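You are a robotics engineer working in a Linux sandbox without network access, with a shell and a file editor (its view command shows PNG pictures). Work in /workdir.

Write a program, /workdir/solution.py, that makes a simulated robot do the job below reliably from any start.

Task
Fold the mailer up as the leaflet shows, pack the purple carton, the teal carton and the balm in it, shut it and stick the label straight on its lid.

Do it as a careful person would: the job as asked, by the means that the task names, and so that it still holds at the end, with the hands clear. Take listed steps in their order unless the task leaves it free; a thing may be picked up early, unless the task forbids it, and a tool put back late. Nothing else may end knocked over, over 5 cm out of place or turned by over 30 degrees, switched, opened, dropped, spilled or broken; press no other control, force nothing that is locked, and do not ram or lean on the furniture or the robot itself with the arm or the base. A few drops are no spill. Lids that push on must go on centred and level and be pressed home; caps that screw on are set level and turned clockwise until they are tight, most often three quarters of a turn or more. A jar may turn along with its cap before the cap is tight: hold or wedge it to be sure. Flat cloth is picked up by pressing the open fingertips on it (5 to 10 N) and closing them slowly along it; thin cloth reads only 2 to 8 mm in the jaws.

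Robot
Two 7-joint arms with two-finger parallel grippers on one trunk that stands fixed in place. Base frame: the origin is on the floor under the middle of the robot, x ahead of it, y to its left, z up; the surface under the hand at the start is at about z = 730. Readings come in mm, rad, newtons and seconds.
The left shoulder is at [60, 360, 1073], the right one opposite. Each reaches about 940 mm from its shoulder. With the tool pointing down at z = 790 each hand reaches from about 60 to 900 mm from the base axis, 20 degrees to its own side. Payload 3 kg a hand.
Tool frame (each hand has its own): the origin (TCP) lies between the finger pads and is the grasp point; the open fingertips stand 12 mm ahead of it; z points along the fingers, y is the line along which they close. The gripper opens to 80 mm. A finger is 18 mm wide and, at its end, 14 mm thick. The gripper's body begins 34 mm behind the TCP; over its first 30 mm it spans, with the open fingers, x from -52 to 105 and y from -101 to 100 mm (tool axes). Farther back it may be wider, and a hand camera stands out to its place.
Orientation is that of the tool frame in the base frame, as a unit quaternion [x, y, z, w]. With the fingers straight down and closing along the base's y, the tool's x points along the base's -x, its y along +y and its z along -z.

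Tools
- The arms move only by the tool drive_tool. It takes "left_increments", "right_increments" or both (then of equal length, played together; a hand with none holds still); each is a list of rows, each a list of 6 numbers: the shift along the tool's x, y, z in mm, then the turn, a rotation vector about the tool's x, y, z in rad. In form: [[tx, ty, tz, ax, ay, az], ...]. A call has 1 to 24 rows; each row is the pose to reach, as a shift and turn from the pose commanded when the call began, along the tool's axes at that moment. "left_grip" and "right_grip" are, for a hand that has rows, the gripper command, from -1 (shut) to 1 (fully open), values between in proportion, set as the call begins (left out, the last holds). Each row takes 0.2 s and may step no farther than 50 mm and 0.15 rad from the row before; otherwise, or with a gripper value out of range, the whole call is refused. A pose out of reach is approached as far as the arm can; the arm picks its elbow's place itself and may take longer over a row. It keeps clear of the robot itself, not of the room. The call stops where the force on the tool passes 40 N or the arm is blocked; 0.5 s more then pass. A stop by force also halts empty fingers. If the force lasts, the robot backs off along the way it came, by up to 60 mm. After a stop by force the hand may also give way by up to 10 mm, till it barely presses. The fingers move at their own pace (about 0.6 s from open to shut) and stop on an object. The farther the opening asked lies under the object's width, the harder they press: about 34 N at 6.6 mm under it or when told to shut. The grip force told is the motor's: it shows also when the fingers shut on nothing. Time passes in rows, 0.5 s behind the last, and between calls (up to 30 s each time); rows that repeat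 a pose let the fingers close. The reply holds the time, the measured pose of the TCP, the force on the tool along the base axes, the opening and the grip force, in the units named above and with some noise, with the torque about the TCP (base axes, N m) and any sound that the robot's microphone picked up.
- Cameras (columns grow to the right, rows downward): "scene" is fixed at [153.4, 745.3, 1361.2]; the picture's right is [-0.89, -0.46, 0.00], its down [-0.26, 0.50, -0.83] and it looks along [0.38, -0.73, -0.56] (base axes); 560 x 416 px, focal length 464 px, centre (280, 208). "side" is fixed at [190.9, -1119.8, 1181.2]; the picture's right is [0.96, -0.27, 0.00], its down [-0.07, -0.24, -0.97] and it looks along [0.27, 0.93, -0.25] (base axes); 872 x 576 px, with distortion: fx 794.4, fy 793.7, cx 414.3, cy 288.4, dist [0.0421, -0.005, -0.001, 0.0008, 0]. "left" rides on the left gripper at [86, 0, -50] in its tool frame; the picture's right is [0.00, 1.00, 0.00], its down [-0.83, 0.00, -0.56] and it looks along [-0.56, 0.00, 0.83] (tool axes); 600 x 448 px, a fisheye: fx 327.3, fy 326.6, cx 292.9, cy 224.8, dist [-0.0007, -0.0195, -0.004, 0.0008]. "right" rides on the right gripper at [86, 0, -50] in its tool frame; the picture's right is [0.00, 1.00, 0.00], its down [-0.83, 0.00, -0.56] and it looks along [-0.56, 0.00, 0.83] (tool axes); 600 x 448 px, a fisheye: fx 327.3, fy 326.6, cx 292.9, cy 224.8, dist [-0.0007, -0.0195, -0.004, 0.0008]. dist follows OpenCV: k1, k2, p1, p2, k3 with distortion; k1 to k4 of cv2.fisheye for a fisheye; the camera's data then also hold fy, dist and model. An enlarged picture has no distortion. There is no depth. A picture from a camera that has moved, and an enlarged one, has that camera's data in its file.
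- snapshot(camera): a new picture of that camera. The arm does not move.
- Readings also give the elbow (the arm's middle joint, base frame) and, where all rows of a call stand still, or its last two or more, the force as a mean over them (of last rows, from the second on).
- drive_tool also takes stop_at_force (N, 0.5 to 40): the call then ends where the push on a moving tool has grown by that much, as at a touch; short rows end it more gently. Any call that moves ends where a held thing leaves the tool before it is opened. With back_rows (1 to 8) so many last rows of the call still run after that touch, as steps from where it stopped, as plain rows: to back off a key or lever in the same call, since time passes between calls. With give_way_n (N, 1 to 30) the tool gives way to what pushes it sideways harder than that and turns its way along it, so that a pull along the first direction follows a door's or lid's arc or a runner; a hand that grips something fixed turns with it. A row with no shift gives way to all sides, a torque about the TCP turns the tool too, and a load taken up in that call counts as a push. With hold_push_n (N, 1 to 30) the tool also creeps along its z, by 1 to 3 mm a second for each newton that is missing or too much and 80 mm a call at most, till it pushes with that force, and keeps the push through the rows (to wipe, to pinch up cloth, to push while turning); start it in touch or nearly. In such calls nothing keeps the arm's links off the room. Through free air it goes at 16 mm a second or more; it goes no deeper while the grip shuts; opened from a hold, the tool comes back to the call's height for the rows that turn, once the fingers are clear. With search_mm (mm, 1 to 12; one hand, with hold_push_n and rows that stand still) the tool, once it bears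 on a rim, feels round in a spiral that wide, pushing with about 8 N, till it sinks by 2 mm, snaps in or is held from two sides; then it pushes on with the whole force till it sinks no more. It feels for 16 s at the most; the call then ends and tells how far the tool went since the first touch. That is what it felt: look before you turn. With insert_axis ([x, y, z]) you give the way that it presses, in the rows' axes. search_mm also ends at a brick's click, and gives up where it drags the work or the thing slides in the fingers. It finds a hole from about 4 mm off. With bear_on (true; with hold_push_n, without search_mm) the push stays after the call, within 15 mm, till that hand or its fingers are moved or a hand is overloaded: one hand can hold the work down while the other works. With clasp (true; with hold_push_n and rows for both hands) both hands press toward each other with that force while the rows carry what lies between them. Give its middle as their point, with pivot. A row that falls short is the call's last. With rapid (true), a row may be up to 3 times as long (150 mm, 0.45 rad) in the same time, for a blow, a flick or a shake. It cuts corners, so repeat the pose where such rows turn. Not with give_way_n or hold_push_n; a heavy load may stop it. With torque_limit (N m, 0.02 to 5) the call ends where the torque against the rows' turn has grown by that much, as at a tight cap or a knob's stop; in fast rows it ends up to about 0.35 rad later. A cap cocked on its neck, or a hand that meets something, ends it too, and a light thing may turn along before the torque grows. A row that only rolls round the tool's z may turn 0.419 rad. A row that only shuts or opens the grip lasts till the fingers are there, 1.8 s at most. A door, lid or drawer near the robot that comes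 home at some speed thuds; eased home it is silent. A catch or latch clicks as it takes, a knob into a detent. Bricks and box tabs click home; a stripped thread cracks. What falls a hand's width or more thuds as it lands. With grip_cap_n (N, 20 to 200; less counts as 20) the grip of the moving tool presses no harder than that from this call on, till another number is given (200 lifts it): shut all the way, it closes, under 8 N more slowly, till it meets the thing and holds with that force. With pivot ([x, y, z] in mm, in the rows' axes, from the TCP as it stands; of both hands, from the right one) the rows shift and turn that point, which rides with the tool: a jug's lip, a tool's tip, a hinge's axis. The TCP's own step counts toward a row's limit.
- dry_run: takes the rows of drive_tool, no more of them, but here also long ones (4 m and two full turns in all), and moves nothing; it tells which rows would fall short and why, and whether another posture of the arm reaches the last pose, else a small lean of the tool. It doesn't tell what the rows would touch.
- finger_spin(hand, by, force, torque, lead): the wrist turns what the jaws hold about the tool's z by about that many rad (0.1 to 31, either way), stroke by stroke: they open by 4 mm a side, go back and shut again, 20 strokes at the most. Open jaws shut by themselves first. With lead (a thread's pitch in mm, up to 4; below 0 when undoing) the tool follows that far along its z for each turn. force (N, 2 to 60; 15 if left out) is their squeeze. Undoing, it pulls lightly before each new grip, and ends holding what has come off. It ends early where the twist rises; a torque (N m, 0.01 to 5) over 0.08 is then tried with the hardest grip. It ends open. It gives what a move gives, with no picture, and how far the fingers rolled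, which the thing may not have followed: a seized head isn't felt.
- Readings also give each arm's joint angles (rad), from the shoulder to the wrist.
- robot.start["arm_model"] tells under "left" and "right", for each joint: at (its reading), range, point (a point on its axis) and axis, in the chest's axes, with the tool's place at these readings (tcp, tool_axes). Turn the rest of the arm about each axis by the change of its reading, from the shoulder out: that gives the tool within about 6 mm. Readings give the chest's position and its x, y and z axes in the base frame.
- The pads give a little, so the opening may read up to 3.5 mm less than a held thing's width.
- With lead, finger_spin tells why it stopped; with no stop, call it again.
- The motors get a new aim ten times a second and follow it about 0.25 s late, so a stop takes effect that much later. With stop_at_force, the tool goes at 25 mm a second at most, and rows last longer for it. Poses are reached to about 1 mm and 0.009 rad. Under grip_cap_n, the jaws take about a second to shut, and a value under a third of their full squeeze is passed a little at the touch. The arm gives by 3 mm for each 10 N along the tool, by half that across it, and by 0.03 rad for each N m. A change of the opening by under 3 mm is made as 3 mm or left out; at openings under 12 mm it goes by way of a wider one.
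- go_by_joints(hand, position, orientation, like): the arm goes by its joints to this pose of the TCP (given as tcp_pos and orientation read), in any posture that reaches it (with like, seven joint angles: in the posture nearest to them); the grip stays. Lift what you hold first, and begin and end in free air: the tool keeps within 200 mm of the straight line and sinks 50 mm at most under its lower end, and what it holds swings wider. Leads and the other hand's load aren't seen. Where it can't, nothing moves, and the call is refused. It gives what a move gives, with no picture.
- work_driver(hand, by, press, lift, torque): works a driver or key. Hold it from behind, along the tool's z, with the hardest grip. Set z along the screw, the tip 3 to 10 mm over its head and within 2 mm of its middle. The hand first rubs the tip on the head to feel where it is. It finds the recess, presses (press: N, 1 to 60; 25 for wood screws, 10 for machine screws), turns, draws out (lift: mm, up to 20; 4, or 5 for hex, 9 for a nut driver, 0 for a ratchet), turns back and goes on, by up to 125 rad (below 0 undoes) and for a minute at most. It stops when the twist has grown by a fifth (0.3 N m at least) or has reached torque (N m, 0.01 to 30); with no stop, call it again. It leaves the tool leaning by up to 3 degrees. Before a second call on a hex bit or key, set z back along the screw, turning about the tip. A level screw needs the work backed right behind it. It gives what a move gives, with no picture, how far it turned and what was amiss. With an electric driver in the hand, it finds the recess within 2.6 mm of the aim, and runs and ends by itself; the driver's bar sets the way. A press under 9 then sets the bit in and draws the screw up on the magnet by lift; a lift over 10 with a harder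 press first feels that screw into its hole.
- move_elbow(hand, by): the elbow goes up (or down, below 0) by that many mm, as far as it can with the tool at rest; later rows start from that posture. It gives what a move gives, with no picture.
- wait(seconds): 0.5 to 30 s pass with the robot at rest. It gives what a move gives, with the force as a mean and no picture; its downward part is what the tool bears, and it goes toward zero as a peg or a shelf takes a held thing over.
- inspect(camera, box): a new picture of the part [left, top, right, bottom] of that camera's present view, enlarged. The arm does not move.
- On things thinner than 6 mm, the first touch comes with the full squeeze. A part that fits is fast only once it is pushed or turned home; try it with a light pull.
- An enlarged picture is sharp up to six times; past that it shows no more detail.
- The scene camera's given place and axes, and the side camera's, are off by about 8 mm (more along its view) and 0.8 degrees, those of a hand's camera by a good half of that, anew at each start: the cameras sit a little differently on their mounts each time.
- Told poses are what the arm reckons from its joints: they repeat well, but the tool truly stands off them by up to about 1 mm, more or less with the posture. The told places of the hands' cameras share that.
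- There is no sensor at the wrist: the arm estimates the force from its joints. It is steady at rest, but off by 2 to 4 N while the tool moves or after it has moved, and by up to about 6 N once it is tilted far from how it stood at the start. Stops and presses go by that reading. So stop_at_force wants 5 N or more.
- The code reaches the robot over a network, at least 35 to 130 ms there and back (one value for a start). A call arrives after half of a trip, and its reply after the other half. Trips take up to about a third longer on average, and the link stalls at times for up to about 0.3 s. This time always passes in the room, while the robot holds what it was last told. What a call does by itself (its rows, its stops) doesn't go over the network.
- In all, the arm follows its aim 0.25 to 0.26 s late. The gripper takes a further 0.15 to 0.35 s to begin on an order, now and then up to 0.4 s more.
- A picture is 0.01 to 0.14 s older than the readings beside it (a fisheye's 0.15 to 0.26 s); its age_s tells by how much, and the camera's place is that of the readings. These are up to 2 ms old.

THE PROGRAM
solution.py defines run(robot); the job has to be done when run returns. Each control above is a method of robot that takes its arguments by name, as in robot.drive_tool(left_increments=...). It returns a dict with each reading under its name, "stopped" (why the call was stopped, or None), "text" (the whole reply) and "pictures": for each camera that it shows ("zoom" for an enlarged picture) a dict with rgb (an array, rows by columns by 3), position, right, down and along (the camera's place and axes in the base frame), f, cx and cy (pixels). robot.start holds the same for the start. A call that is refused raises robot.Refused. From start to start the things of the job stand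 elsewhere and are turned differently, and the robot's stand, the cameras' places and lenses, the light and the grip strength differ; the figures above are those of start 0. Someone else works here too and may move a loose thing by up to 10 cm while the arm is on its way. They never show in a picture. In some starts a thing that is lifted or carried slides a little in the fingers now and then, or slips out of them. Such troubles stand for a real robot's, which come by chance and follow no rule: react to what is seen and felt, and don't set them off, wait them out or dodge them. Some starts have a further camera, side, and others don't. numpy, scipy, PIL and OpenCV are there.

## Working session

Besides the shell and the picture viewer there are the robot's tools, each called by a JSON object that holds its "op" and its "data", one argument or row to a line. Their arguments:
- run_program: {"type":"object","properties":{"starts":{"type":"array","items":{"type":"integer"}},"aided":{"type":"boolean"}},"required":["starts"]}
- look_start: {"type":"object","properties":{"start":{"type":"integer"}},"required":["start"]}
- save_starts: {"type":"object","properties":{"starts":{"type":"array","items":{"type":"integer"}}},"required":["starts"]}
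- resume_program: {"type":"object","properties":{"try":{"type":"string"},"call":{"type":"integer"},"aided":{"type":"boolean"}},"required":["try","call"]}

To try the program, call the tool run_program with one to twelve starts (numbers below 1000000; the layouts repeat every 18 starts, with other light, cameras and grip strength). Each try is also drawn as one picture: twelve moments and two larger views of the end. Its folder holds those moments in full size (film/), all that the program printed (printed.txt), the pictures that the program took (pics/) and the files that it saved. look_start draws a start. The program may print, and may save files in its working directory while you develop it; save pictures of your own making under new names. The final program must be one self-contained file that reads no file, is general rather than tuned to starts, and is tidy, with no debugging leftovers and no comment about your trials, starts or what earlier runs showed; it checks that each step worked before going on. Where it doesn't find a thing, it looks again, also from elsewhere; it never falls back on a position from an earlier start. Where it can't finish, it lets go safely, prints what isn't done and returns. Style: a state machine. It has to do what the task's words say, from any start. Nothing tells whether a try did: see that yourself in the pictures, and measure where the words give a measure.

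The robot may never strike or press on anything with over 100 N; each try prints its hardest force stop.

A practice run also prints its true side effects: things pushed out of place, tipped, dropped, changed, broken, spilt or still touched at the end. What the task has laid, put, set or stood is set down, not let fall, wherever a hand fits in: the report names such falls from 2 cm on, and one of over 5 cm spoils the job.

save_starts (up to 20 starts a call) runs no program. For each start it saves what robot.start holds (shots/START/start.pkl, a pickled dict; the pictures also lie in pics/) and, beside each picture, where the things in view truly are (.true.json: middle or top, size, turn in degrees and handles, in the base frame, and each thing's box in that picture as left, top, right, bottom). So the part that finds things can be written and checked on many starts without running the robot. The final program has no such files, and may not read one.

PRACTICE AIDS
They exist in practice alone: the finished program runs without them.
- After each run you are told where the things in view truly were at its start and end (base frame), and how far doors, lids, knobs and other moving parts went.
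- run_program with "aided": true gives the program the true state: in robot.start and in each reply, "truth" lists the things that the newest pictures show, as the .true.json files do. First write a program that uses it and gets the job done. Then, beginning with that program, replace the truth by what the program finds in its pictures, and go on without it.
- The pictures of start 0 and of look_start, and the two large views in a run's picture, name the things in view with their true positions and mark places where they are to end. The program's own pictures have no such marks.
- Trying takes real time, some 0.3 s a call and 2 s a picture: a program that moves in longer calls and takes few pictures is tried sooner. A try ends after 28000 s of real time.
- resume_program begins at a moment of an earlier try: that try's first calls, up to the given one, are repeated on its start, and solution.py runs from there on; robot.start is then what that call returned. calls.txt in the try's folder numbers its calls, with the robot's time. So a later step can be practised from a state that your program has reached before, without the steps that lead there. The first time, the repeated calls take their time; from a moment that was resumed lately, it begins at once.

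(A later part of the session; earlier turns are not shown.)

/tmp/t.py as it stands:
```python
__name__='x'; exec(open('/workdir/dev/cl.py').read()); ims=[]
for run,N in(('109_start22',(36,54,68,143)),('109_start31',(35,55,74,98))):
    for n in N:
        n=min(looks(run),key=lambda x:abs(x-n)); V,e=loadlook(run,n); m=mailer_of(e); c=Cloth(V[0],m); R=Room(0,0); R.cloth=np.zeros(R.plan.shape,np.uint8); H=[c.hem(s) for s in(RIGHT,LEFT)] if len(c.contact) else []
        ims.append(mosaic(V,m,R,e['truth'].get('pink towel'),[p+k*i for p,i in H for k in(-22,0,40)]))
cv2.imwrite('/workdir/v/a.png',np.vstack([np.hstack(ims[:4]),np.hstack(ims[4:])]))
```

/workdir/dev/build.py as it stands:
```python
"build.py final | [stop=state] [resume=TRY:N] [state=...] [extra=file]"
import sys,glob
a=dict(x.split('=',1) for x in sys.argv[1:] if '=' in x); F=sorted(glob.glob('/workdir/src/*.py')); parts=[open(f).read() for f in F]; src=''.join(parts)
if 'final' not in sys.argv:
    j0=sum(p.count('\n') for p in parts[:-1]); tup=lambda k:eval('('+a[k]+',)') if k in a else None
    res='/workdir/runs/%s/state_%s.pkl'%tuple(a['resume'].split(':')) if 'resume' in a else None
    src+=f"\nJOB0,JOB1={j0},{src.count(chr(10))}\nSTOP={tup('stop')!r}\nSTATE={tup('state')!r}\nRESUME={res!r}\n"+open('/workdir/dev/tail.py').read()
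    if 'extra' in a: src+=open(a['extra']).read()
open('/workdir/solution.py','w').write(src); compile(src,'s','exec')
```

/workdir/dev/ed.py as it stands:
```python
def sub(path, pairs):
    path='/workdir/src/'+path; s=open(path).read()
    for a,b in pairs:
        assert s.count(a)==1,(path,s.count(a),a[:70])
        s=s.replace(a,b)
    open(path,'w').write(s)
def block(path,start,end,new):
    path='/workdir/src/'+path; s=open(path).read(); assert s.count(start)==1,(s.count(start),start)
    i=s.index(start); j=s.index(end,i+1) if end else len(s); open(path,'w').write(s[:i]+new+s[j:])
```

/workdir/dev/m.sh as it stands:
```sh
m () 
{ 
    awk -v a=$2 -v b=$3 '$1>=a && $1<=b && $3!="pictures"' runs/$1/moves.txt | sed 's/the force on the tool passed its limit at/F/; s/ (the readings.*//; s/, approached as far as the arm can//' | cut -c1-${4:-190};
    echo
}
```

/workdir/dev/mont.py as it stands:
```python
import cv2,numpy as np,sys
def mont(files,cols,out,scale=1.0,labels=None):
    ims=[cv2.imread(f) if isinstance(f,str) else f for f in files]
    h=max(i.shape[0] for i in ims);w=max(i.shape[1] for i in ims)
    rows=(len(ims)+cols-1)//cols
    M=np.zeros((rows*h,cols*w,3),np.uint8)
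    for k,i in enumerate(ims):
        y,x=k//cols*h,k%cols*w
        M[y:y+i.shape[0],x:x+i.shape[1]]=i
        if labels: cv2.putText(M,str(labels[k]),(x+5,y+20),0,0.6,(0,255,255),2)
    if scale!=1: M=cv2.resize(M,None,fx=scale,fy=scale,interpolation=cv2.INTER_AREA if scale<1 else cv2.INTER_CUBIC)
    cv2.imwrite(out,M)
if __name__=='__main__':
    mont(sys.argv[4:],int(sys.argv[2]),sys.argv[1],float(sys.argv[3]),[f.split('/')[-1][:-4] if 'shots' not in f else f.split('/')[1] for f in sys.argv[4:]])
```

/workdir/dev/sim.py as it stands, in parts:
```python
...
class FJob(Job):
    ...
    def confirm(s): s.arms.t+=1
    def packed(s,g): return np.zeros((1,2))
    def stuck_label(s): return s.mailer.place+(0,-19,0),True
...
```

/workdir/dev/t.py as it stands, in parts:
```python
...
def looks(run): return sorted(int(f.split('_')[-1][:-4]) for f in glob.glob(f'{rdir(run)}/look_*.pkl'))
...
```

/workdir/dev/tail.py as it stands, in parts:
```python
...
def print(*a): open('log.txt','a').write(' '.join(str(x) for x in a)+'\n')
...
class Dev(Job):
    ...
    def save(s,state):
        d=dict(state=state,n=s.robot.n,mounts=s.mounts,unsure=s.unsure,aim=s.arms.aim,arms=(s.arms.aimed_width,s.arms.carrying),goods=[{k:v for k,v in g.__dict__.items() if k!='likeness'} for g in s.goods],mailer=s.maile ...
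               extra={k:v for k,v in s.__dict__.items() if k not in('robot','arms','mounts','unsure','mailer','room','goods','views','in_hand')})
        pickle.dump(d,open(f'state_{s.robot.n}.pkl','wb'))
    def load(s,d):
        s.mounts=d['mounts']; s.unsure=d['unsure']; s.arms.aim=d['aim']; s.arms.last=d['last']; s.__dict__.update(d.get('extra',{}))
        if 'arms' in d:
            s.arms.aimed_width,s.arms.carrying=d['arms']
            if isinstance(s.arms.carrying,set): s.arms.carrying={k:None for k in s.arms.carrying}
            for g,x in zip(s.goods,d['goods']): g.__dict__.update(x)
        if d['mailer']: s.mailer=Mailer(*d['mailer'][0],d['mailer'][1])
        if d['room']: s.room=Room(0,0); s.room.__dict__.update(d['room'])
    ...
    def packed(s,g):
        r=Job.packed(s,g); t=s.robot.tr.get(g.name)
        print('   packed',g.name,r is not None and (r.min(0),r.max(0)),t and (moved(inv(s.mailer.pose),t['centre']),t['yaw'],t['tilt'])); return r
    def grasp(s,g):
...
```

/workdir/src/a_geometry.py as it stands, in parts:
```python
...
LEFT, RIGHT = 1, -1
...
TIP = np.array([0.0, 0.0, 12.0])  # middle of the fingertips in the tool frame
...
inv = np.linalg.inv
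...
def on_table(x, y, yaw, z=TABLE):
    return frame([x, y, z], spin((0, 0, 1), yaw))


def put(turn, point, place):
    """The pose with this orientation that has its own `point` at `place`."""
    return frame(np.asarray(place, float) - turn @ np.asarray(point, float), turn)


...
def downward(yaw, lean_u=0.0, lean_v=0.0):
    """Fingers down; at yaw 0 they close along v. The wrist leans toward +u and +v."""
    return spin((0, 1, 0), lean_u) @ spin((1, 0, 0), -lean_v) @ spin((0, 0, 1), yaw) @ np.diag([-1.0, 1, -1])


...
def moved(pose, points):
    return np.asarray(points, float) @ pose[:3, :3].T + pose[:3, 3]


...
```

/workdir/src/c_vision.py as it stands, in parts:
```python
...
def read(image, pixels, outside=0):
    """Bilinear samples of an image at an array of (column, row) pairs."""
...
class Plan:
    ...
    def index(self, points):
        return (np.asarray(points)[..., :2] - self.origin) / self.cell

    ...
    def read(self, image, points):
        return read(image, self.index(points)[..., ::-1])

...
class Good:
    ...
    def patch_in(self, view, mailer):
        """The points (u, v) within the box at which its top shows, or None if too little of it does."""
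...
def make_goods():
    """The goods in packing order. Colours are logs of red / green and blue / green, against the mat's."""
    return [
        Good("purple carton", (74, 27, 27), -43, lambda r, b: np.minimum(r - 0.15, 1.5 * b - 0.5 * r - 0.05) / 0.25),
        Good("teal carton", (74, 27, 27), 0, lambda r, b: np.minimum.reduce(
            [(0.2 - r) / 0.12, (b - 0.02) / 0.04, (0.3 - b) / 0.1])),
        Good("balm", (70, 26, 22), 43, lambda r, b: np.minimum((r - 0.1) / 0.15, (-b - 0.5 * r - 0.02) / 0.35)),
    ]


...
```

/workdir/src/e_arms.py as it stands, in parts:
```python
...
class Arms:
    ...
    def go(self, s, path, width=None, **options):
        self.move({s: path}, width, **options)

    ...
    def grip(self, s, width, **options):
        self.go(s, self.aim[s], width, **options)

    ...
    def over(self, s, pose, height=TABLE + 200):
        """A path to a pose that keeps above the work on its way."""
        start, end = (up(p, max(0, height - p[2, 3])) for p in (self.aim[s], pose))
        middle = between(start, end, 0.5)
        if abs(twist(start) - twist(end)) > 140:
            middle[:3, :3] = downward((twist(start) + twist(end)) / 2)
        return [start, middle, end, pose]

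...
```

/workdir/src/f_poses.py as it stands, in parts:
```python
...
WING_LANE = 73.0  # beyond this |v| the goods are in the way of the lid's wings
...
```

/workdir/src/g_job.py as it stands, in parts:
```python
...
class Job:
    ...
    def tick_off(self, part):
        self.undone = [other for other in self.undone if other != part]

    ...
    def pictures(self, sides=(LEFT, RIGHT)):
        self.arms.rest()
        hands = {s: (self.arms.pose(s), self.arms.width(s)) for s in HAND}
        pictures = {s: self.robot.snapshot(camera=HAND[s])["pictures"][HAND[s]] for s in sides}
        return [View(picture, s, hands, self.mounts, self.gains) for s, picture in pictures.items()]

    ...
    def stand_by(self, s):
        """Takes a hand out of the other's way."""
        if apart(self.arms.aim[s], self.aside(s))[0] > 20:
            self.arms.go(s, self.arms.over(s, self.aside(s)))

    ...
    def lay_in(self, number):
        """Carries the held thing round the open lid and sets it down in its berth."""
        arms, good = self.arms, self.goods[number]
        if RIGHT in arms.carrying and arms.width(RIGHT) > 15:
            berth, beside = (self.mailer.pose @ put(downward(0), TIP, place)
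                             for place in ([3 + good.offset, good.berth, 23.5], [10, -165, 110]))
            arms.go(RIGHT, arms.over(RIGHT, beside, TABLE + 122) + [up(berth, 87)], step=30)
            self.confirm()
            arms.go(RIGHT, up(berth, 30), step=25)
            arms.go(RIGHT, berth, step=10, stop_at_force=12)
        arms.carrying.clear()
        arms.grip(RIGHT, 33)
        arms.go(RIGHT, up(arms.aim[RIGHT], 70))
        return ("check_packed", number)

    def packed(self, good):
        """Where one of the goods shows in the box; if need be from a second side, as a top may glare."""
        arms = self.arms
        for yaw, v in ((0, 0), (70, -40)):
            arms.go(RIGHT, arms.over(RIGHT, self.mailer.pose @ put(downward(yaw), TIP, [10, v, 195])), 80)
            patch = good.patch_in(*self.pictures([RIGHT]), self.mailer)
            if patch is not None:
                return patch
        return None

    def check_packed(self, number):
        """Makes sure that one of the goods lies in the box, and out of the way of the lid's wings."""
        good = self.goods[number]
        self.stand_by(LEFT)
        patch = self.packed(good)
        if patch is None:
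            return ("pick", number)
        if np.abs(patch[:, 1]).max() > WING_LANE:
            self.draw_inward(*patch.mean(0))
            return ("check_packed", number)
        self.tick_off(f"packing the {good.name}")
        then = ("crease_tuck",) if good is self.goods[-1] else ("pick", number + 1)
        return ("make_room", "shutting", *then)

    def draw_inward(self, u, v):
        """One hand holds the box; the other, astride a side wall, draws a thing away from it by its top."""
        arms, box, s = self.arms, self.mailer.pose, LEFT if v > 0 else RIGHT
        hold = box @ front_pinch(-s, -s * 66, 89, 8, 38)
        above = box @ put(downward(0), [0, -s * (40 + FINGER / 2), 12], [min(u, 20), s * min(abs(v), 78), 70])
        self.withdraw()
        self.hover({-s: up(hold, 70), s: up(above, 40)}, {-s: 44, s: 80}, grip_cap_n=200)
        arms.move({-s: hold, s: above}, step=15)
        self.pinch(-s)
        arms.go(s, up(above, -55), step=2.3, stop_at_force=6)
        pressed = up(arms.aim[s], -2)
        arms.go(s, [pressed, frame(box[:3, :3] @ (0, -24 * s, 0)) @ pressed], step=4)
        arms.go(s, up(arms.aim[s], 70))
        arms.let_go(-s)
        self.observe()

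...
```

```bash
cd /workdir && cat > dev/drift.py <<'E'
exec(open('/workdir/dev/t.py').read())
for run in sorted(glob.glob('runs/'+sys.argv[1]+'_*')):
    run=run[5:]; o=run
    st={int(l[1:].split()[0]):l.split()[2] for l in open(f'runs/{run}/log.txt') if l[0]=='['}
    for n in looks(run):
        d=pickle.load(open(f'runs/{run}/look_{n}.pkl','rb')); t=d['truth']
        if 'purple carton' in t and 'mailer' in t:
            m=t['mailer']; p=moved(inv(on_table(*m['centre'][:2],m['yaw']+90)),t['purple carton']['centre'])
            if abs(p[1])<90 and abs(p[0])<60:
                s=st[max(k for k in st if k<n)]
                if s not in('pick','lay_in'): o+=f' {s[:7]}:{p[1]:.0f}'
    print(o)
E
python dev/drift.py 127; python dev/drift.py 125
```

```text
127_start252 crease_:-45 crease_:-45 crease_:-45 shut_li:-45 shut_li:-45 take_la:-45 take_la:-45 lay_lab:-45 lay_lab:-45 check:-46
127_start254 crease_:-50 crease_:-50 crease_:-50 shut_li:-50 shut_li:-50 take_la:-50 take_la:-50 lay_lab:-50 lay_lab:-50 check:-51
127_start255 crease_:-45 crease_:-45 crease_:-45 shut_li:-45 shut_li:-45 take_la:-45 take_la:-45 lay_lab:-45 lay_lab:-45 check:-45
127_start256 make_ro:-63 make_ro:-63 crease_:-63 crease_:-63 crease_:-63 shut_li:-63 shut_li:-65 take_la:-65 take_la:-65 lay_lab:-65 lay_lab:-64 check:-65
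127_start257 crease_:-59 crease_:-59 crease_:-59 shut_li:-59 shut_li:-60 take_la:-60 take_la:-60 lay_lab:-60 lay_lab:-61 check:-60
127_start259 crease_:-46 crease_:-46 crease_:-46 shut_li:-46 shut_li:-48 take_la:-48 take_la:-48 lay_lab:-48 lay_lab:-47 check:-47
127_start260 crease_:-63 crease_:-63 crease_:-63 shut_li:-63 shut_li:-64 take_la:-64 take_la:-64 lay_lab:-64 lay_lab:-64 check:-63
127_start263 crease_:-47 crease_:-47 crease_:-48 shut_li:-48 shut_li:-48 take_la:-48 take_la:-48 lay_lab:-48 lay_lab:-48 check:-49
127_start264 crease_:-46 crease_:-46 crease_:-46 shut_li:-46 shut_li:-46 take_la:-46 take_la:-46 lay_lab:-46 lay_lab:-46 check:-47
127_start265
127_start266 crease_:-45 crease_:-45 crease_:-45 shut_li:-45 shut_li:-46 take_la:-46 take_la:-46 lay_lab:-46 lay_lab:-46 check:-46
127_start269 make_ro:-45 make_ro:-45 crease_:-45 crease_:-45 crease_:-44 shut_li:-44 shut_li:-45 take_la:-45 take_la:-45 lay_lab:-45 lay_lab:-45 check:-45
125_start10 crease_:-49 crease_:-49 crease_:-50 shut_li:-50 shut_li:-51 take_la:-51 take_la:-51 lay_lab:-51 lay_lab:-51 check:-51
125_start217 crease_:-45 crease_:-45 crease_:-46 shut_li:-46 shut_li:-47 take_la:-47 take_la:-47 lay_lab:-47 lay_lab:-46 check:-47
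125_start232 crease_:-46 crease_:-46 crease_:-46 shut_li:-46 shut_li:-46 take_la:-46 take_la:-46 lay_lab:-46 lay_lab:-46 check:-46
125_start237 crease_:-44 crease_:-44 crease_:-44 crease_:-44 shut_li:-44 shut_li:-44 shut_li:-44 take_la:-44 take_la:-44 lay_lab:-44 lay_lab:-44
125_start240 crease_:-45 crease_:-45 crease_:-45 shut_li:-45 shut_li:-46 take_la:-46 take_la:-46 lay_lab:-46 lay_lab:-46 check:-47
125_start243 make_ro:-52 make_ro:-53 crease_:-53 crease_:-53 crease_:-53 shut_li:-53 shut_li:-53 take_la:-53 take_la:-53 lay_lab:-53 lay_lab:-53 check:-53
125_start244 crease_:-44 crease_:-44 crease_:-45 shut_li:-45 shut_li:-45 take_la:-45 take_la:-45 lay_lab:-45 lay_lab:-45 check:-45
125_start247 crease_:-46 crease_:-46 crease_:-46 shut_li:-46 shut_li:-47 take_la:-47 take_la:-47 lay_lab:-47 lay_lab:-48 check:-48
```

```bash
cd /workdir && python - <<'E'
from PIL import Image
import glob
F=sorted(glob.glob('runs/133_*/film.png'))
im=Image.new('RGB',(4*400,3*300))
for i,f in enumerate(F):
    a=Image.open(f); w,h=a.size
    im.paste(a.crop((50,600,590,1000)).resize((400,300)),(i%4*400,i//4*300))
im.save('v/a.png')
E
for d in runs/133_*; do echo $d $(cat $d/printed.txt | cut -c1-100); done; ls runs/133_start270 runs/133_start270/film
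```

```text
runs/133_start270
runs/133_start271
runs/133_start272 crease_side: the arm was stopped: stopped in row 10 (left hand): the held thing left the tool; the c
runs/133_start273 fold_ears: an ear still stands out
runs/133_start274
runs/133_start275
runs/133_start276
runs/133_start277
runs/133_start278
runs/133_start279
runs/133_start280
runs/133_start281 lay_in: the arm was stopped: stopped in row 20 (right hand): the held thing left the tool; the comma
runs/133_start270:
calls.txt
film
film.png
pics
printed.txt
solution.py

runs/133_start270/film:
00_0s.png
01_42s.png
02_71s.png
03_105s.png
04_137s.png
05_198s.png
06_250s.png
07_352s.png
08_436s.png
09_601s.png
10_706s.png
11_810s.png
```

View /workdir/v/a.png

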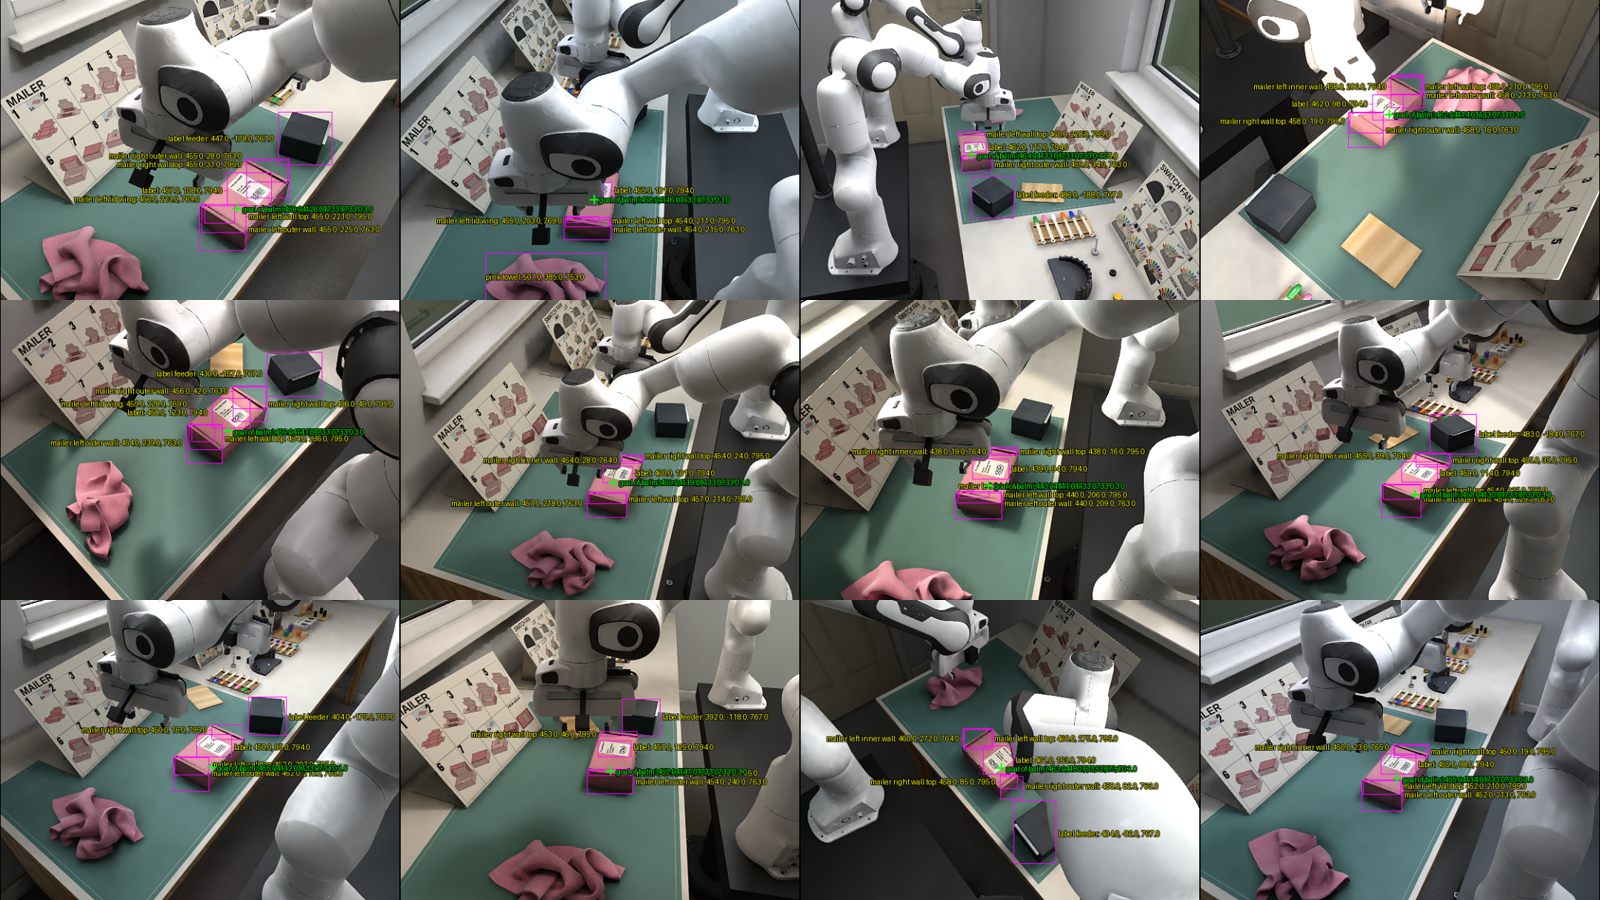

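```bash
cd /workdir && cat > dev/drift2.py <<'E'
exec(open('/workdir/dev/t.py').read())
for run in sys.argv[1:]:
    st={int(l[1:].split()[0]):' '.join(l.split()[2:]) for l in open(f'runs/{run}/log.txt') if l[0]=='['}
    print(run)
    for n in looks(run):
        d=pickle.load(open(f'runs/{run}/look_{n}.pkl','rb')); t=d['truth']; s=st[max(k for k in st if k<n)]
        if s[:4] in('pick','lay_') and s[:5]!='lay_l' and d['mailer']:
            o=''
            for g in ('purple carton','teal carton','balm'):
                if g in t:
                    p=moved(inv(on_table(*d['mailer'][0])),t[g]['centre'])
                    if abs(p[1])<100: o+=f" {g[0]}{p.round().astype(int)} {t[g]['yaw']:.0f}"
            if o: print('  ',n,s,o)
E
python dev/drift2.py 127_start260 127_start257; . dev/m.sh; grep "lay_in" runs/127_start260/moves.txt | cut -c1-150
```

```text
127_start260
   332 lay_in 0  p[  5 -42 107] -180
   339 pick 0  p[  5 -42  16] 180
   342 pick 1  p[  5 -42  16] 180
   345 pick 1  p[  5 -42  16] 180
   348 pick 1  p[  5 -42  16] 180
   354 lay_in 1  p[  5 -42  16] 180 t[  4   1 107] 180
   361 pick 1  p[  3 -64  16] 169 t[ 4  0 16] -179
   364 pick 2  p[  3 -64  16] 169 t[ 4  0 16] -179
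   367 pick 2  p[  3 -64  16] 169 t[ 4  0 16] -179
   370 pick 2  p[  3 -64  16] 169 t[ 4  0 16] -179
   376 lay_in 2  p[  3 -64  16] 169 t[ 4  0 16] -179 b[  3  44 110] 180
   383 pick 2  p[  3 -64  16] 169 t[ 4 -1 16] -179 b[ 3 44 14] 180
127_start257
   358 lay_in 0  p[  3 -44 108] 0
   365 pick 0  p[  4 -44  16] 0
   368 pick 1  p[  4 -44  16] 0
   371 pick 1  p[  4 -44  16] 0
   374 pick 1  p[  4 -44  16] 0
   380 lay_in 1  p[  4 -44  16] 0 t[  4   0 108] -1
   387 pick 1  p[  5 -60  16] 2 t[ 4 -1 16] -1
   390 pick 2  p[  5 -60  16] 2 t[ 4 -1 16] -1
   393 pick 2  p[  5 -60  16] 2 t[ 4 -1 16] -1
   396 pick 2  p[  5 -60  16] 2 t[ 4 -1 16] -1
   402 lay_in 2  p[  5 -60  16] 2 t[ 4 -1 16] -1 b[  4  43 111] 0
   409 pick 2  p[  5 -60  16] 2 t[ 4 -6 16] 0 b[ 4 42 14] 0
329 544 lay_in 639  R[4 -43 109] F[1 -2 0] w26.1
333 547 lay_in 641  R[4 -42 52] F[2 0 1] w26.1
334 548 lay_in 642  R[4 -43 23] F[1 1 1] w26.1
335 550 lay_in 644  R[4 -43 23] F[3 1 1] w33.0
336 551 lay_in 645  R[4 -43 93] F[2 1 0] w33.0
351 573 lay_in 639  R[3 0 109] F[4 -1 1] w26.1
355 575 lay_in 641  R[4 0 52] F[3 0 0] w26.1
356 577 lay_in 642  R[4 0 22] F[3 -1 0] w26.1
357 578 lay_in 644  R[4 0 22] F[3 -1 0] w33.0
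358 579 lay_in 645  R[3 0 93] F[2 -2 -2] w33.0
373 602 lay_in 639  R[4 43 109] F[1 -1 0] w24.9
377 604 lay_in 641  R[4 43 53] F[1 0 1] w24.9
378 606 lay_in 642  R[4 43 23] F[2 -1 0] w24.9
379 607 lay_in 644  R[4 43 22] F[2 0 1] w33.0
380 608 lay_in 645  R[4 43 93] F[3 1 0] w33.0
```

```bash
cd /workdir && python - <<'E'
exec(open('/workdir/dev/ed.py').read())
sub('c_vision.py',[('(74, 27, 27), -43,','(74, 27, 27), -48,'),('(70, 26, 22), 43,','(70, 26, 22), 48,')])
s=open('src/g_job.py').read()
a=s.index('    def packed(self'); b=s.index('    def draw_inward')
s=s[:a]+'''    def packed(self, good):
        """Where the goods show in the box, provided that this one does; a top that glares shows from a second side."""
        arms = self.arms
        for yaw, v in ((0, 0), (70, -40)):
            arms.go(RIGHT, arms.over(RIGHT, self.mailer.pose @ put(downward(yaw), TIP, [10, v, 195])), 80)
            view = self.pictures([RIGHT])[0]
            patches = {other: other.patch_in(view, self.mailer) for other in self.goods if other.lifted}
            if patches[good] is not None:
                return [patch for patch in patches.values() if patch is not None]
        return []

    def check_packed(self, number):
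        """Makes sure that one of the goods lies in the box, and that none is in the way of the lid's wings."""
        good = self.goods[number]
        self.stand_by(LEFT)
        patches = self.packed(good)
        if not patches:
            return ("pick", number)
        for patch in patches:
            if np.abs(patch[:, 1]).max() > WING_LANE:
                self.draw_inward(*patch.mean(0))
                return ("check_packed", number)
        self.tick_off(f"packing the {good.name}")
        then = ("crease_tuck",) if good is self.goods[-1] else ("pick", number + 1)
        return ("make_room", "shutting", *then)

'''+s[b:]
s=s.replace("arms.grip(RIGHT, 33)","arms.grip(RIGHT, good.size[1] + 5)")
open('src/g_job.py','w').write(s)
s=open('dev/tail.py').read()
s=s.replace("r is not None and (r.min(0),r.max(0))","tuple(p[:,1][[p[:,1].argmin(),p[:,1].argmax()]] for p in r)")
open('dev/tail.py','w').write(s)
E
sed -i 's/return np.zeros((1,2))/return [np.zeros((1,2))]/' dev/sim.py; awk 'length>120' src/*.py; timeout 500 python dev/sim.py 13 2>&1 | head -3; grep -n "good.size\[1\] + 5" src/g_job.py; grep -n -B3 -A12 "left the tool" runs/133_start272/calls.txt | cut -c1-200 | head -30; grep -n "" runs/133_start272/calls.txt | sed -n 1,5p | cut -c1-200
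```

```text
== 13 [(405, 170), (460, 205), (475, 185), (475, 185), (460, 150), (460, 150), (460, 150), (460, 150)] t=662 calls=289
   fold_wings 399 elbow(1158,r)
   fold_wings 401 elbow(1145,r)
648:        arms.grip(RIGHT, good.size[1] + 5)
1:1 1.8 s drive_tool
2:2 2.8 s wait
3:3 2.9 s snapshot
4:4 3.0 s snapshot
5:5 5.8 s drive_tool
```

```bash
cd /workdir && python dev/build.py final && python -c "import solution; print('import ok')" && cp -r src bak/src_134 && cp solution.py bak/solution_134.py && grep -c "" solution.py
```

```text
import ok
2034
```

{"op": "run_program", "data": {
  "starts": [282,283,284,285,286,287,288,289,290,291,292,293]
}}

```text
start 282: the program ran to its end; ended at 696 s after 411 calls; force stops 10, the hardest at 48 N; side effects: none; picture: runs/134_start282/film.png
truly, at the start (base frame, mm): mailer middle [495.0, 188.0, 731.0], turned -66.0 degrees; purple carton middle [752.0, -180.0, 749.0], turned -146.0 degrees; mailer inside top [498.0, 189.0, 733.0], turned -66.0 degrees; teal carton middle [722.0, -132.0, 749.0], turned -148.0 degrees; balm middle [693.0, -84.0, 747.0], turned -151.0 degrees; label middle [419.0, -147.0, 805.0], turned -108.0 degrees; label feeder middle [455.0, -159.0, 767.0], turned -108.0 degrees; swatch stick middle [624.0, -318.0, 748.0], turned 89.0 degrees; swatch stick middle [658.0, -318.0, 748.0], turned 90.0 degrees; mailer back wall middle [580.0, 226.0, 731.0], turned to -0.0 degrees (shut 90.0, open 0.0); swatch stick middle [692.0, -318.0, 748.0], turned 91.0 degrees; mailer lid middle [663.0, 262.0, 731.0], turned to -0.0 degrees (shut 90.0, open 0.0); mailer right back ear middle [628.0, 113.0, 731.0], turned to 0.0 degrees (shut 90.0, open 0.0); mailer right lid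 wing middle [709.0, 162.0, 731.0], turned to 0.0 degrees (shut 90.0, open 0.0); swatch stick middle [729.0, -318.0, 748.0], turned 89.0 degrees; stick rest middle [710.0, -320.0, 737.0], turned -90.0 degrees
truly, at the end (base frame, mm): mailer middle [484.0, 173.0, 731.0], turned -93.0 degrees; purple carton middle [752.0, -180.0, 749.0], turned -146.0 degrees; mailer inside top [488.0, 173.0, 733.0], turned -93.0 degrees; teal carton middle [722.0, -132.0, 749.0], turned -148.0 degrees; balm middle [693.0, -84.0, 747.0], turned -151.0 degrees; label middle [419.0, -147.0, 805.0], turned -108.0 degrees; mailer left inner wall middle [490.0, 301.0, 806.0], turned to 4.1 degrees (shut 90.0, open 0.0); mailer right wall top middle [478.0, 78.0, 795.0], turned to 80.8 degrees (shut 90.0, open 0.0); mailer left wall top middle [491.0, 318.0, 776.0], turned to 74.0 degrees (shut 90.0, open 0.0); mailer left lid wing middle [608.0, 254.0, 825.0], turned to 89.3 degrees (shut 90.0, open 0.0); mailer left back ear middle [523.0, 268.0, 762.0], turned to 85.1 degrees (shut 90.0, open 0.0); mailer left front ear middle [454.0, 272.0, 762.0], turned to 85.2 degrees (shut 90.0, open 0.0); mailer right inner wall middle [479.0, 82.0, 765.0], turned to 98.5 degrees (shut 90.0, open 0.0); mailer left outer wall middle [490.0, 295.0, 752.0], turned to 40.4 degrees (shut 90.0, open 0.0); mailer right outer wall middle [478.0, 75.0, 763.0], turned to 89.6 degrees (shut 90.0, open 0.0); mailer front wall middle [422.0, 176.0, 763.0], turned to 89.3 degrees (shut 90.0, open 0.0)
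truly, parts that move: mailer back wall turns from 90 (shut) to 0 (open) degrees: -0 at the start, -0 to 138.6 on the way, 89.3 at the end; mailer lid turns from 90 (shut) to 0 (open) degrees: -0 at the start, -140 to -0 on the way, -82.4 at the end; mailer right back ear turns from 90 (shut) to 0 (open) degrees: 0 at the start, -7.9 to 140.3 on the way, 89.5 at the end; mailer right lid wing turns from 90 (shut) to 0 (open) degrees: 0 at the start, 0 to 169.6 on the way, 94.4 at the end; mailer left front ear turns from 90 (shut) to 0 (open) degrees: -0 at the start, -9.2 to 137.1 on the way, 85.2 at the end; mailer left outer wall turns from 90 (shut) to 0 (open) degrees: 0 at the start, -0.8 to 90.4 on the way, 40.4 at the end; mailer left wall top turns from 90 (shut) to 0 (open) degrees: 0 at the start, -0.2 to 130.4 on the way, 74 at the end; mailer left inner wall turns from 90 (shut) to 0 (open) degrees: 0 at the start, -13.2 to 61.9 on the way, 4.1 at the end
roll_side: the arm was stopped: stopped in row 2 (left hand): the held thing left the tool; the commanded pose is now the measured one
roll_side: the arm was stopped: stopped in row 8 (left hand): the force on the tool passed its limit at 46 N (the readings are from after the stop); the commanded pose is now the measured one
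roll_side: the arm was stopped: stopped in row 6 (left hand): the force on the tool passed its limit at 43 N (the readings are from after the stop); the commanded pose is now the measured one
roll_side: the arm was stopped: stopped in row 7 (left hand): the force on the tool passed its limit at 42 N (the readings are from after the stop); the commanded pose is now the measured one
roll_side: the arm was stopped: stopped in row 6 (left hand): the force on the tool passed its limit at 45 N (the readings are from after the stop); the commanded pose is now the measured one
roll_side: the arm was stopped: stopped in row 6 (left hand): the force on the tool passed its limit at 43 N (the readings are from after the stop); the commanded pose is now the measured one
Gave up at the step roll_side. Not done: folding, packing the purple carton, packing the teal carton, packing the balm, shutting, labelling.

start 283: the program ran to its end; ended at 482 s after 322 calls; force stops 0; side effects: mani towel was pushed out of place; picture: runs/134_start283/film.png
truly, at the start (base frame, mm): mailer middle [452.0, 232.0, 732.0], turned -106.0 degrees; purple carton middle [698.0, -30.0, 749.0], turned -73.0 degrees; mailer inside top [455.0, 231.0, 733.0], turned -106.0 degrees; teal carton middle [643.0, -45.0, 749.0], turned -75.0 degrees; balm middle [589.0, -60.0, 747.0], turned -78.0 degrees; label middle [372.0, -163.0, 805.0], turned -83.0 degrees; label feeder middle [410.0, -158.0, 767.0], turned -83.0 degrees; mailer back wall middle [541.0, 206.0, 732.0], turned to -0.1 degrees (shut 90.0, open 0.0); mailer left back ear middle [574.0, 324.0, 732.0], turned to -0.0 degrees (shut 90.0, open 0.0); mailer lid middle [629.0, 181.0, 732.0], turned to 0.1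 degrees (shut 90.0, open 0.0); mailer left lid wing middle [660.0, 286.0, 732.0], turned to -0.0 degrees (shut 90.0, open 0.0); goods board middle [643.0, -45.0, 733.0], turned -75.0 degrees; mailer left outer wall middle [488.0, 357.0, 732.0], turned to 1.0 degrees (shut 90.0, open 0.0); mailer left wall top middle [498.0, 390.0, 733.0], turned to 1.3 degrees (shut 90.0, open 0.0); mailer left inner wall middle [507.0, 423.0, 735.0], turned to 1.3 degrees (shut 90.0, open 0.0); mailer right back ear middle [506.0, 89.0, 732.0], turned to 0.1 degrees (shut 90.0, open 0.0)
truly, at the end (base frame, mm): mailer middle [474.0, 187.0, 754.0], turned -96.0 degrees; purple carton middle [698.0, -30.0, 749.0], turned -73.0 degrees; mailer inside top [478.0, 187.0, 755.0], turned -96.0 degrees; teal carton middle [643.0, -45.0, 749.0], turned -75.0 degrees; balm middle [589.0, -60.0, 747.0], turned -78.0 degrees; label middle [372.0, -163.0, 805.0], turned -83.0 degrees; mailer left inner wall middle [494.0, 383.0, 788.0], turned to 1.2 degrees (shut 90.0, open 0.0); mailer right inner wall middle [463.0, 3.0, 787.0], turned to 0.1 degrees (shut 90.0, open 0.0); mailer left wall top middle [490.0, 349.0, 781.0], turned to 1.2 degrees (shut 90.0, open 0.0); mailer right wall top middle [464.0, 33.0, 771.0], turned to 0.0 degrees (shut 90.0, open 0.0); mailer left front ear middle [447.0, 283.0, 809.0], turned to 80.2 degrees (shut 90.0, open 0.0); mailer left outer wall middle [487.0, 315.0, 775.0], turned to 0.4 degrees (shut 90.0, open 0.0); mailer left back ear middle [535.0, 275.0, 802.0], turned to 81.2 degrees (shut 90.0, open 0.0); mailer right back ear middle [515.0, 80.0, 770.0], turned to 80.7 degrees (shut 90.0, open 0.0); mailer right lid wing middle [621.0, 81.0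, 789.0], turned to 95.1 degrees (shut 90.0, open 0.0); mailer right outer wall middle [464.0, 63.0, 754.0], turned to 38.7 degrees (shut 90.0, open 0.0)
truly, parts that move: mailer back wall turns from 90 (shut) to 0 (open) degrees: -0.1 at the start, -0.1 to 138.9 on the way, 68.4 at the end; mailer left back ear turns from 90 (shut) to 0 (open) degrees: -0 at the start, -8.5 to 139.6 on the way, 81.2 at the end; mailer lid turns from 90 (shut) to 0 (open) degrees: 0.1 at the start, -140 to 0.1 on the way, -86.5 at the end; mailer left lid wing turns from 90 (shut) to 0 (open) degrees: -0 at the start, -0 to 171.6 on the way, 90.2 at the end; mailer left outer wall turns from 90 (shut) to 0 (open) degrees: 1 at the start, -5.9 to 1.7 on the way, 0.4 at the end; mailer left wall top turns from 90 (shut) to 0 (open) degrees: 1.3 at the start, -2.9 to 2.2 on the way, 1.2 at the end; mailer left inner wall turns from 90 (shut) to 0 (open) degrees: 1.3 at the start, -2.5 to 2.6 on the way, 1.2 at the end; mailer right back ear turns from 90 (shut) to 0 (open) degrees: 0.1 at the start, -8.5 to 140.1 on the way, 80.7 at the end
fold_wings: the mailer is not found
crease_side: the mailer is not found
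crease_side: the mailer is not found
crease_side: the mailer is not found
crease_side: the mailer is not found
crease_side: the mailer is not found
crease_side: the mailer is not found
Gave up at the step crease_side. Not done: folding, packing the purple carton, packing the teal carton, packing the balm, shutting, labelling.

start 284: the program ran to its end; ended at 863 s after 525 calls; force stops 0; side effects: none; picture: runs/134_start284/film.png
truly, at the start (base frame, mm): mailer middle [461.0, 299.0, 732.0], turned -52.0 degrees; purple carton middle [698.0, -56.0, 749.0], turned -72.0 degrees; mailer inside top [464.0, 301.0, 733.0], turned -52.0 degrees; teal carton middle [643.0, -71.0, 749.0], turned -75.0 degrees; balm middle [589.0, -86.0, 747.0], turned -78.0 degrees; label middle [331.0, -57.0, 805.0], turned -100.0 degrees; goods board middle [643.0, -71.0, 733.0], turned -75.0 degrees; label feeder middle [369.0, -64.0, 767.0], turned -100.0 degrees; mailer back wall middle [534.0, 357.0, 732.0], turned to -0.0 degrees (shut 90.0, open 0.0); mailer left back ear middle [456.0, 451.0, 732.0], turned to 0.0 degrees (shut 90.0, open 0.0); mailer lid middle [605.0, 413.0, 731.0], turned to 0.0 degrees (shut 90.0, open 0.0); mailer left lid wing middle [537.0, 500.0, 732.0], turned to 0.1 degrees (shut 90.0, open 0.0); swatch stick middle [524.0, -268.0, 748.0], turned 89.0 degrees; swatch stick middle [558.0, -268.0, 748.0], turned 90.0 degrees; mailer left outer wall middle [380.0, 400.0, 732.0], turned to 0.0 degrees (shut 90.0, open 0.0); swatch stick middle [592.0, -268.0, 748.0], turned 91.0 degrees
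truly, at the end (base frame, mm): mailer middle [457.0, 174.0, 731.0], turned -90.0 degrees; purple carton middle [460.0, 126.0, 746.0], turned -180.0 degrees; mailer inside top [461.0, 173.0, 733.0], turned -90.0 degrees; teal carton middle [459.0, 175.0, 746.0], turned -180.0 degrees; balm middle [458.0, 225.0, 744.0], turned 179.0 degrees; label middle [459.0, 154.0, 794.0], turned -90.0 degrees; mailer right wall top middle [456.0, 78.0, 795.0], turned to 81.2 degrees (shut 90.0, open 0.0); mailer left wall top middle [458.0, 269.0, 795.0], turned to 83.8 degrees (shut 90.0, open 0.0); mailer right back ear middle [490.0, 78.0, 761.0], turned to 89.6 degrees (shut 90.0, open 0.0); mailer right outer wall middle [456.0, 75.0, 763.0], turned to 89.6 degrees (shut 90.0, open 0.0); mailer left lid wing middle [459.0, 261.0, 769.0], turned to 89.9 degrees (shut 90.0, open 0.0); mailer right lid wing middle [457.0, 88.0, 769.0], turned to 94.6 degrees (shut 90.0, open 0.0); mailer left outer wall middle [458.0, 272.0, 763.0], turned to 89.6 degrees (shut 90.0, open 0.0); mailer left back ear middle [492.0, 268.0, 761.0], turned to 89.6 degrees (shut 90.0, open 0.0); mailer right inner wall middle [456.0, 82.0, 765.0], turned to 98.1 degrees (shut 90.0, open 0.0); mailer left inner wall middle [458.0, 265.0, 764.0], turned to 95.5 degrees (shut 90.0, open 0.0)
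truly, parts that move: mailer back wall turns from 90 (shut) to 0 (open) degrees: -0 at the start, -0 to 138.7 on the way, 90.7 at the end; mailer left back ear turns from 90 (shut) to 0 (open) degrees: 0 at the start, -8.1 to 139.9 on the way, 89.6 at the end; mailer lid turns from 90 (shut) to 0 (open) degrees: 0 at the start, -140 to 91.5 on the way, 91.5 at the end; mailer left lid wing turns from 90 (shut) to 0 (open) degrees: 0.1 at the start, 0 to 171.4 on the way, 89.9 at the end; mailer left outer wall turns from 90 (shut) to 0 (open) degrees: 0 at the start, 0 to 90.4 on the way, 89.6 at the end; mailer front wall turns from 90 (shut) to 0 (open) degrees: 0 at the start, 0 to 146.4 on the way, 89.4 at the end; mailer left front ear turns from 90 (shut) to 0 (open) degrees: 0 at the start, -11.9 to 139.3 on the way, 89.5 at the end; mailer right front ear turns from 90 (shut) to 0 (open) degrees: 0 at the start, -27.7 to 136.3 on the way, 89.5 at the end

start 285: the program ran to its end; ended at 826 s after 500 calls; force stops 0; side effects: none; picture: runs/134_start285/film.png
truly, at the start (base frame, mm): mailer middle [534.0, 110.0, 731.0], turned -74.0 degrees; purple carton middle [611.0, -195.0, 749.0], turned 68.0 degrees; mailer inside top [538.0, 111.0, 733.0], turned -74.0 degrees; teal carton middle [663.0, -218.0, 749.0], turned 66.0 degrees; balm middle [714.0, -242.0, 747.0], turned 63.0 degrees; label middle [411.0, -248.0, 805.0], turned -93.0 degrees; label feeder middle [449.0, -250.0, 767.0], turned -93.0 degrees; mailer back wall middle [624.0, 135.0, 731.0], turned to -0.0 degrees (shut 90.0, open 0.0); mailer left back ear middle [589.0, 253.0, 731.0], turned to 0.0 degrees (shut 90.0, open 0.0); mailer lid middle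 [712.0, 160.0, 731.0], turned to -0.0 degrees (shut 90.0, open 0.0); mailer left lid wing middle [682.0, 267.0, 731.0], turned to 0.0 degrees (shut 90.0, open 0.0); mailer left outer wall middle [499.0, 235.0, 731.0], turned to 0.0 degrees (shut 90.0, open 0.0); mailer left wall top middle [489.0, 269.0, 731.0], turned to 0.0 degrees (shut 90.0, open 0.0); mailer right back ear middle [656.0, 17.0, 731.0], turned to 0.0 degrees (shut 90.0, open 0.0); mailer tuck flap middle [796.0, 185.0, 731.0], turned to -0.0 degrees (shut 90.0, open 0.0); mailer right lid wing middle [743.0, 55.0, 731.0], turned to 0.0 degrees (shut 90.0, open 0.0)
truly, at the end (base frame, mm): mailer middle [454.0, 116.0, 731.0], turned -90.0 degrees; purple carton middle [457.0, 66.0, 746.0], turned 0.0 degrees; mailer inside top [458.0, 116.0, 733.0], turned -90.0 degrees; teal carton middle [458.0, 116.0, 746.0], turned 1.0 degrees; balm middle [457.0, 164.0, 744.0], turned 0.0 degrees; label middle [456.0, 99.0, 794.0], turned -90.0 degrees; mailer left wall top middle [454.0, 211.0, 795.0], turned to 82.0 degrees (shut 90.0, open 0.0); mailer right wall top middle [454.0, 21.0, 795.0], turned to 81.3 degrees (shut 90.0, open 0.0); mailer left lid wing middle [455.0, 203.0, 769.0], turned to 89.8 degrees (shut 90.0, open 0.0); mailer left outer wall middle [454.0, 214.0, 763.0], turned to 89.6 degrees (shut 90.0, open 0.0); mailer left back ear middle [488.0, 211.0, 761.0], turned to 89.6 degrees (shut 90.0, open 0.0); mailer right outer wall middle [454.0, 17.0, 763.0], turned to 89.6 degrees (shut 90.0, open 0.0); mailer right back ear middle [487.0, 21.0, 761.0], turned to 89.6 degrees (shut 90.0, open 0.0); mailer left inner wall middle [454.0, 207.0, 764.0], turned to 97.3 degrees (shut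 90.0, open 0.0); mailer right lid wing middle [454.0, 31.0, 769.0], turned to 95.7 degrees (shut 90.0, open 0.0); mailer right inner wall middle [454.0, 24.0, 765.0], turned to 98.0 degrees (shut 90.0, open 0.0)
truly, parts that move: mailer back wall turns from 90 (shut) to 0 (open) degrees: -0 at the start, -0 to 138.8 on the way, 90.7 at the end; mailer left back ear turns from 90 (shut) to 0 (open) degrees: 0 at the start, -8.4 to 140 on the way, 89.6 at the end; mailer lid turns from 90 (shut) to 0 (open) degrees: -0 at the start, -140 to 91.5 on the way, 91.5 at the end; mailer left lid wing turns from 90 (shut) to 0 (open) degrees: 0 at the start, 0 to 171.5 on the way, 89.8 at the end; mailer left outer wall turns from 90 (shut) to 0 (open) degrees: 0 at the start, -2.7 to 90.4 on the way, 89.6 at the end; mailer left wall top turns from 90 (shut) to 0 (open) degrees: 0 at the start, -0.1 to 98.7 on the way, 82 at the end; mailer right back ear turns from 90 (shut) to 0 (open) degrees: 0 at the start, -8.4 to 139.5 on the way, 89.6 at the end; mailer tuck flap turns from 90 (shut) to 0 (open) degrees: -0 at the start, -0 to 126.2 on the way, 88.1 at the end

start 286: the program ran to its end; ended at 797 s after 481 calls; force stops 0; side effects: none; picture: runs/134_start286/film.png
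truly, at the start (base frame, mm): mailer middle [541.0, 49.0, 731.0], turned -76.0 degrees; purple carton middle [751.0, -235.0, 749.0], turned 143.0 degrees; mailer inside top [545.0, 50.0, 733.0], turned -76.0 degrees; teal carton middle [787.0, -191.0, 749.0], turned 141.0 degrees; balm middle [822.0, -147.0, 747.0], turned 138.0 degrees; label middle [527.0, -254.0, 805.0], turned -78.0 degrees; mailer left lid wing middle [693.0, 203.0, 731.0], turned to 0.0 degrees (shut 90.0, open 0.0); mailer left back ear middle [600.0, 191.0, 731.0], turned to 0.0 degrees (shut 90.0, open 0.0); mailer lid middle [720.0, 95.0, 731.0], turned to -0.0 degrees (shut 90.0, open 0.0); label feeder middle [564.0, -246.0, 767.0], turned -78.0 degrees; mailer back wall middle [632.0, 73.0, 731.0], turned to -0.0 degrees (shut 90.0, open 0.0); mailer tuck flap middle [805.0, 117.0, 731.0], turned to -0.0 degrees (shut 90.0, open 0.0); mailer left outer wall middle [509.0, 175.0, 731.0], turned to 0.0 degrees (shut 90.0, open 0.0); mailer left wall top middle [500.0, 209.0, 731.0], turned to 0.0 degrees (shut 90.0, open 0.0); mailer left inner wall middle [492.0, 242.0, 731.0], turned to 0.0 degrees (shut 90.0, open 0.0); mailer right lid wing middle [749.0, -11.0, 731.0], turned to 0.0 degrees (shut 90.0, open 0.0)
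truly, at the end (base frame, mm): mailer middle [453.0, 118.0, 731.0], turned -90.0 degrees; purple carton middle [456.0, 69.0, 746.0], turned -180.0 degrees; mailer inside top [457.0, 118.0, 733.0], turned -90.0 degrees; teal carton middle [455.0, 118.0, 746.0], turned -180.0 degrees; balm middle [454.0, 167.0, 744.0], turned -180.0 degrees; label middle [455.0, 102.0, 794.0], turned -90.0 degrees; mailer left wall top middle [453.0, 214.0, 795.0], turned to 82.8 degrees (shut 90.0, open 0.0); mailer right wall top middle [453.0, 23.0, 795.0], turned to 85.6 degrees (shut 90.0, open 0.0); mailer left lid wing middle [454.0, 206.0, 769.0], turned to 89.1 degrees (shut 90.0, open 0.0); mailer left outer wall middle [453.0, 217.0, 763.0], turned to 89.6 degrees (shut 90.0, open 0.0); mailer left back ear middle [487.0, 213.0, 761.0], turned to 89.6 degrees (shut 90.0, open 0.0); mailer left inner wall middle [453.0, 210.0, 764.0], turned to 96.5 degrees (shut 90.0, open 0.0); mailer right outer wall middle [453.0, 20.0, 763.0], turned to 89.6 degrees (shut 90.0, open 0.0); mailer right back ear middle [486.0, 23.0, 761.0], turned to 89.6 degrees (shut 90.0, open 0.0); mailer right lid wing middle [453.0, 34.0, 769.0], turned to 95.6 degrees (shut 90.0, open 0.0); mailer right inner wall middle [453.0, 27.0, 764.0], turned to 93.7 degrees (shut 90.0, open 0.0)
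truly, parts that move: mailer left lid wing turns from 90 (shut) to 0 (open) degrees: 0 at the start, 0 to 171.3 on the way, 89.1 at the end; mailer left back ear turns from 90 (shut) to 0 (open) degrees: 0 at the start, -6.7 to 140 on the way, 89.6 at the end; mailer lid turns from 90 (shut) to 0 (open) degrees: -0 at the start, -140 to 91.5 on the way, 91.5 at the end; mailer back wall turns from 90 (shut) to 0 (open) degrees: -0 at the start, -0 to 138 on the way, 90.7 at the end; mailer tuck flap turns from 90 (shut) to 0 (open) degrees: -0 at the start, -0 to 126.2 on the way, 88.1 at the end; mailer left outer wall turns from 90 (shut) to 0 (open) degrees: 0 at the start, -2 to 90.4 on the way, 89.6 at the end; mailer left wall top turns from 90 (shut) to 0 (open) degrees: 0 at the start, -0.1 to 98.4 on the way, 82.8 at the end; mailer left inner wall turns from 90 (shut) to 0 (open) degrees: 0 at the start, 0 to 106.4 on the way, 96.5 at the end

start 287: the program ran to its end; ended at 890 s after 555 calls; force stops 0; side effects: none; picture: runs/134_start287/film.png
truly, at the start (base frame, mm): mailer middle [495.0, 203.0, 732.0], turned -117.0 degrees; purple carton middle [672.0, -160.0, 749.0], turned -152.0 degrees; mailer inside top [499.0, 201.0, 733.0], turned -117.0 degrees; teal carton middle [647.0, -109.0, 749.0], turned -154.0 degrees; balm middle [622.0, -59.0, 747.0], turned -157.0 degrees; label middle [383.0, -169.0, 805.0], turned -62.0 degrees; swatch stick middle [608.0, -318.0, 748.0], turned 90.0 degrees; swatch stick middle [574.0, -318.0, 748.0], turned 89.0 degrees; swatch stick middle [641.0, -318.0, 748.0], turned 91.0 degrees; swatch stick middle [679.0, -318.0, 748.0], turned 89.0 degrees; mailer front wall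 middle [412.0, 245.0, 732.0], turned to 0.0 degrees (shut 90.0, open 0.0); goods board middle [647.0, -109.0, 733.0], turned -154.0 degrees; swatch stick middle [713.0, -318.0, 748.0], turned 90.0 degrees; stick rest middle [660.0, -320.0, 737.0], turned -90.0 degrees; label feeder middle [417.0, -151.0, 767.0], turned -62.0 degrees; mailer left front ear middle [469.0, 353.0, 732.0], turned to 0.4 degrees (shut 90.0, open 0.0)
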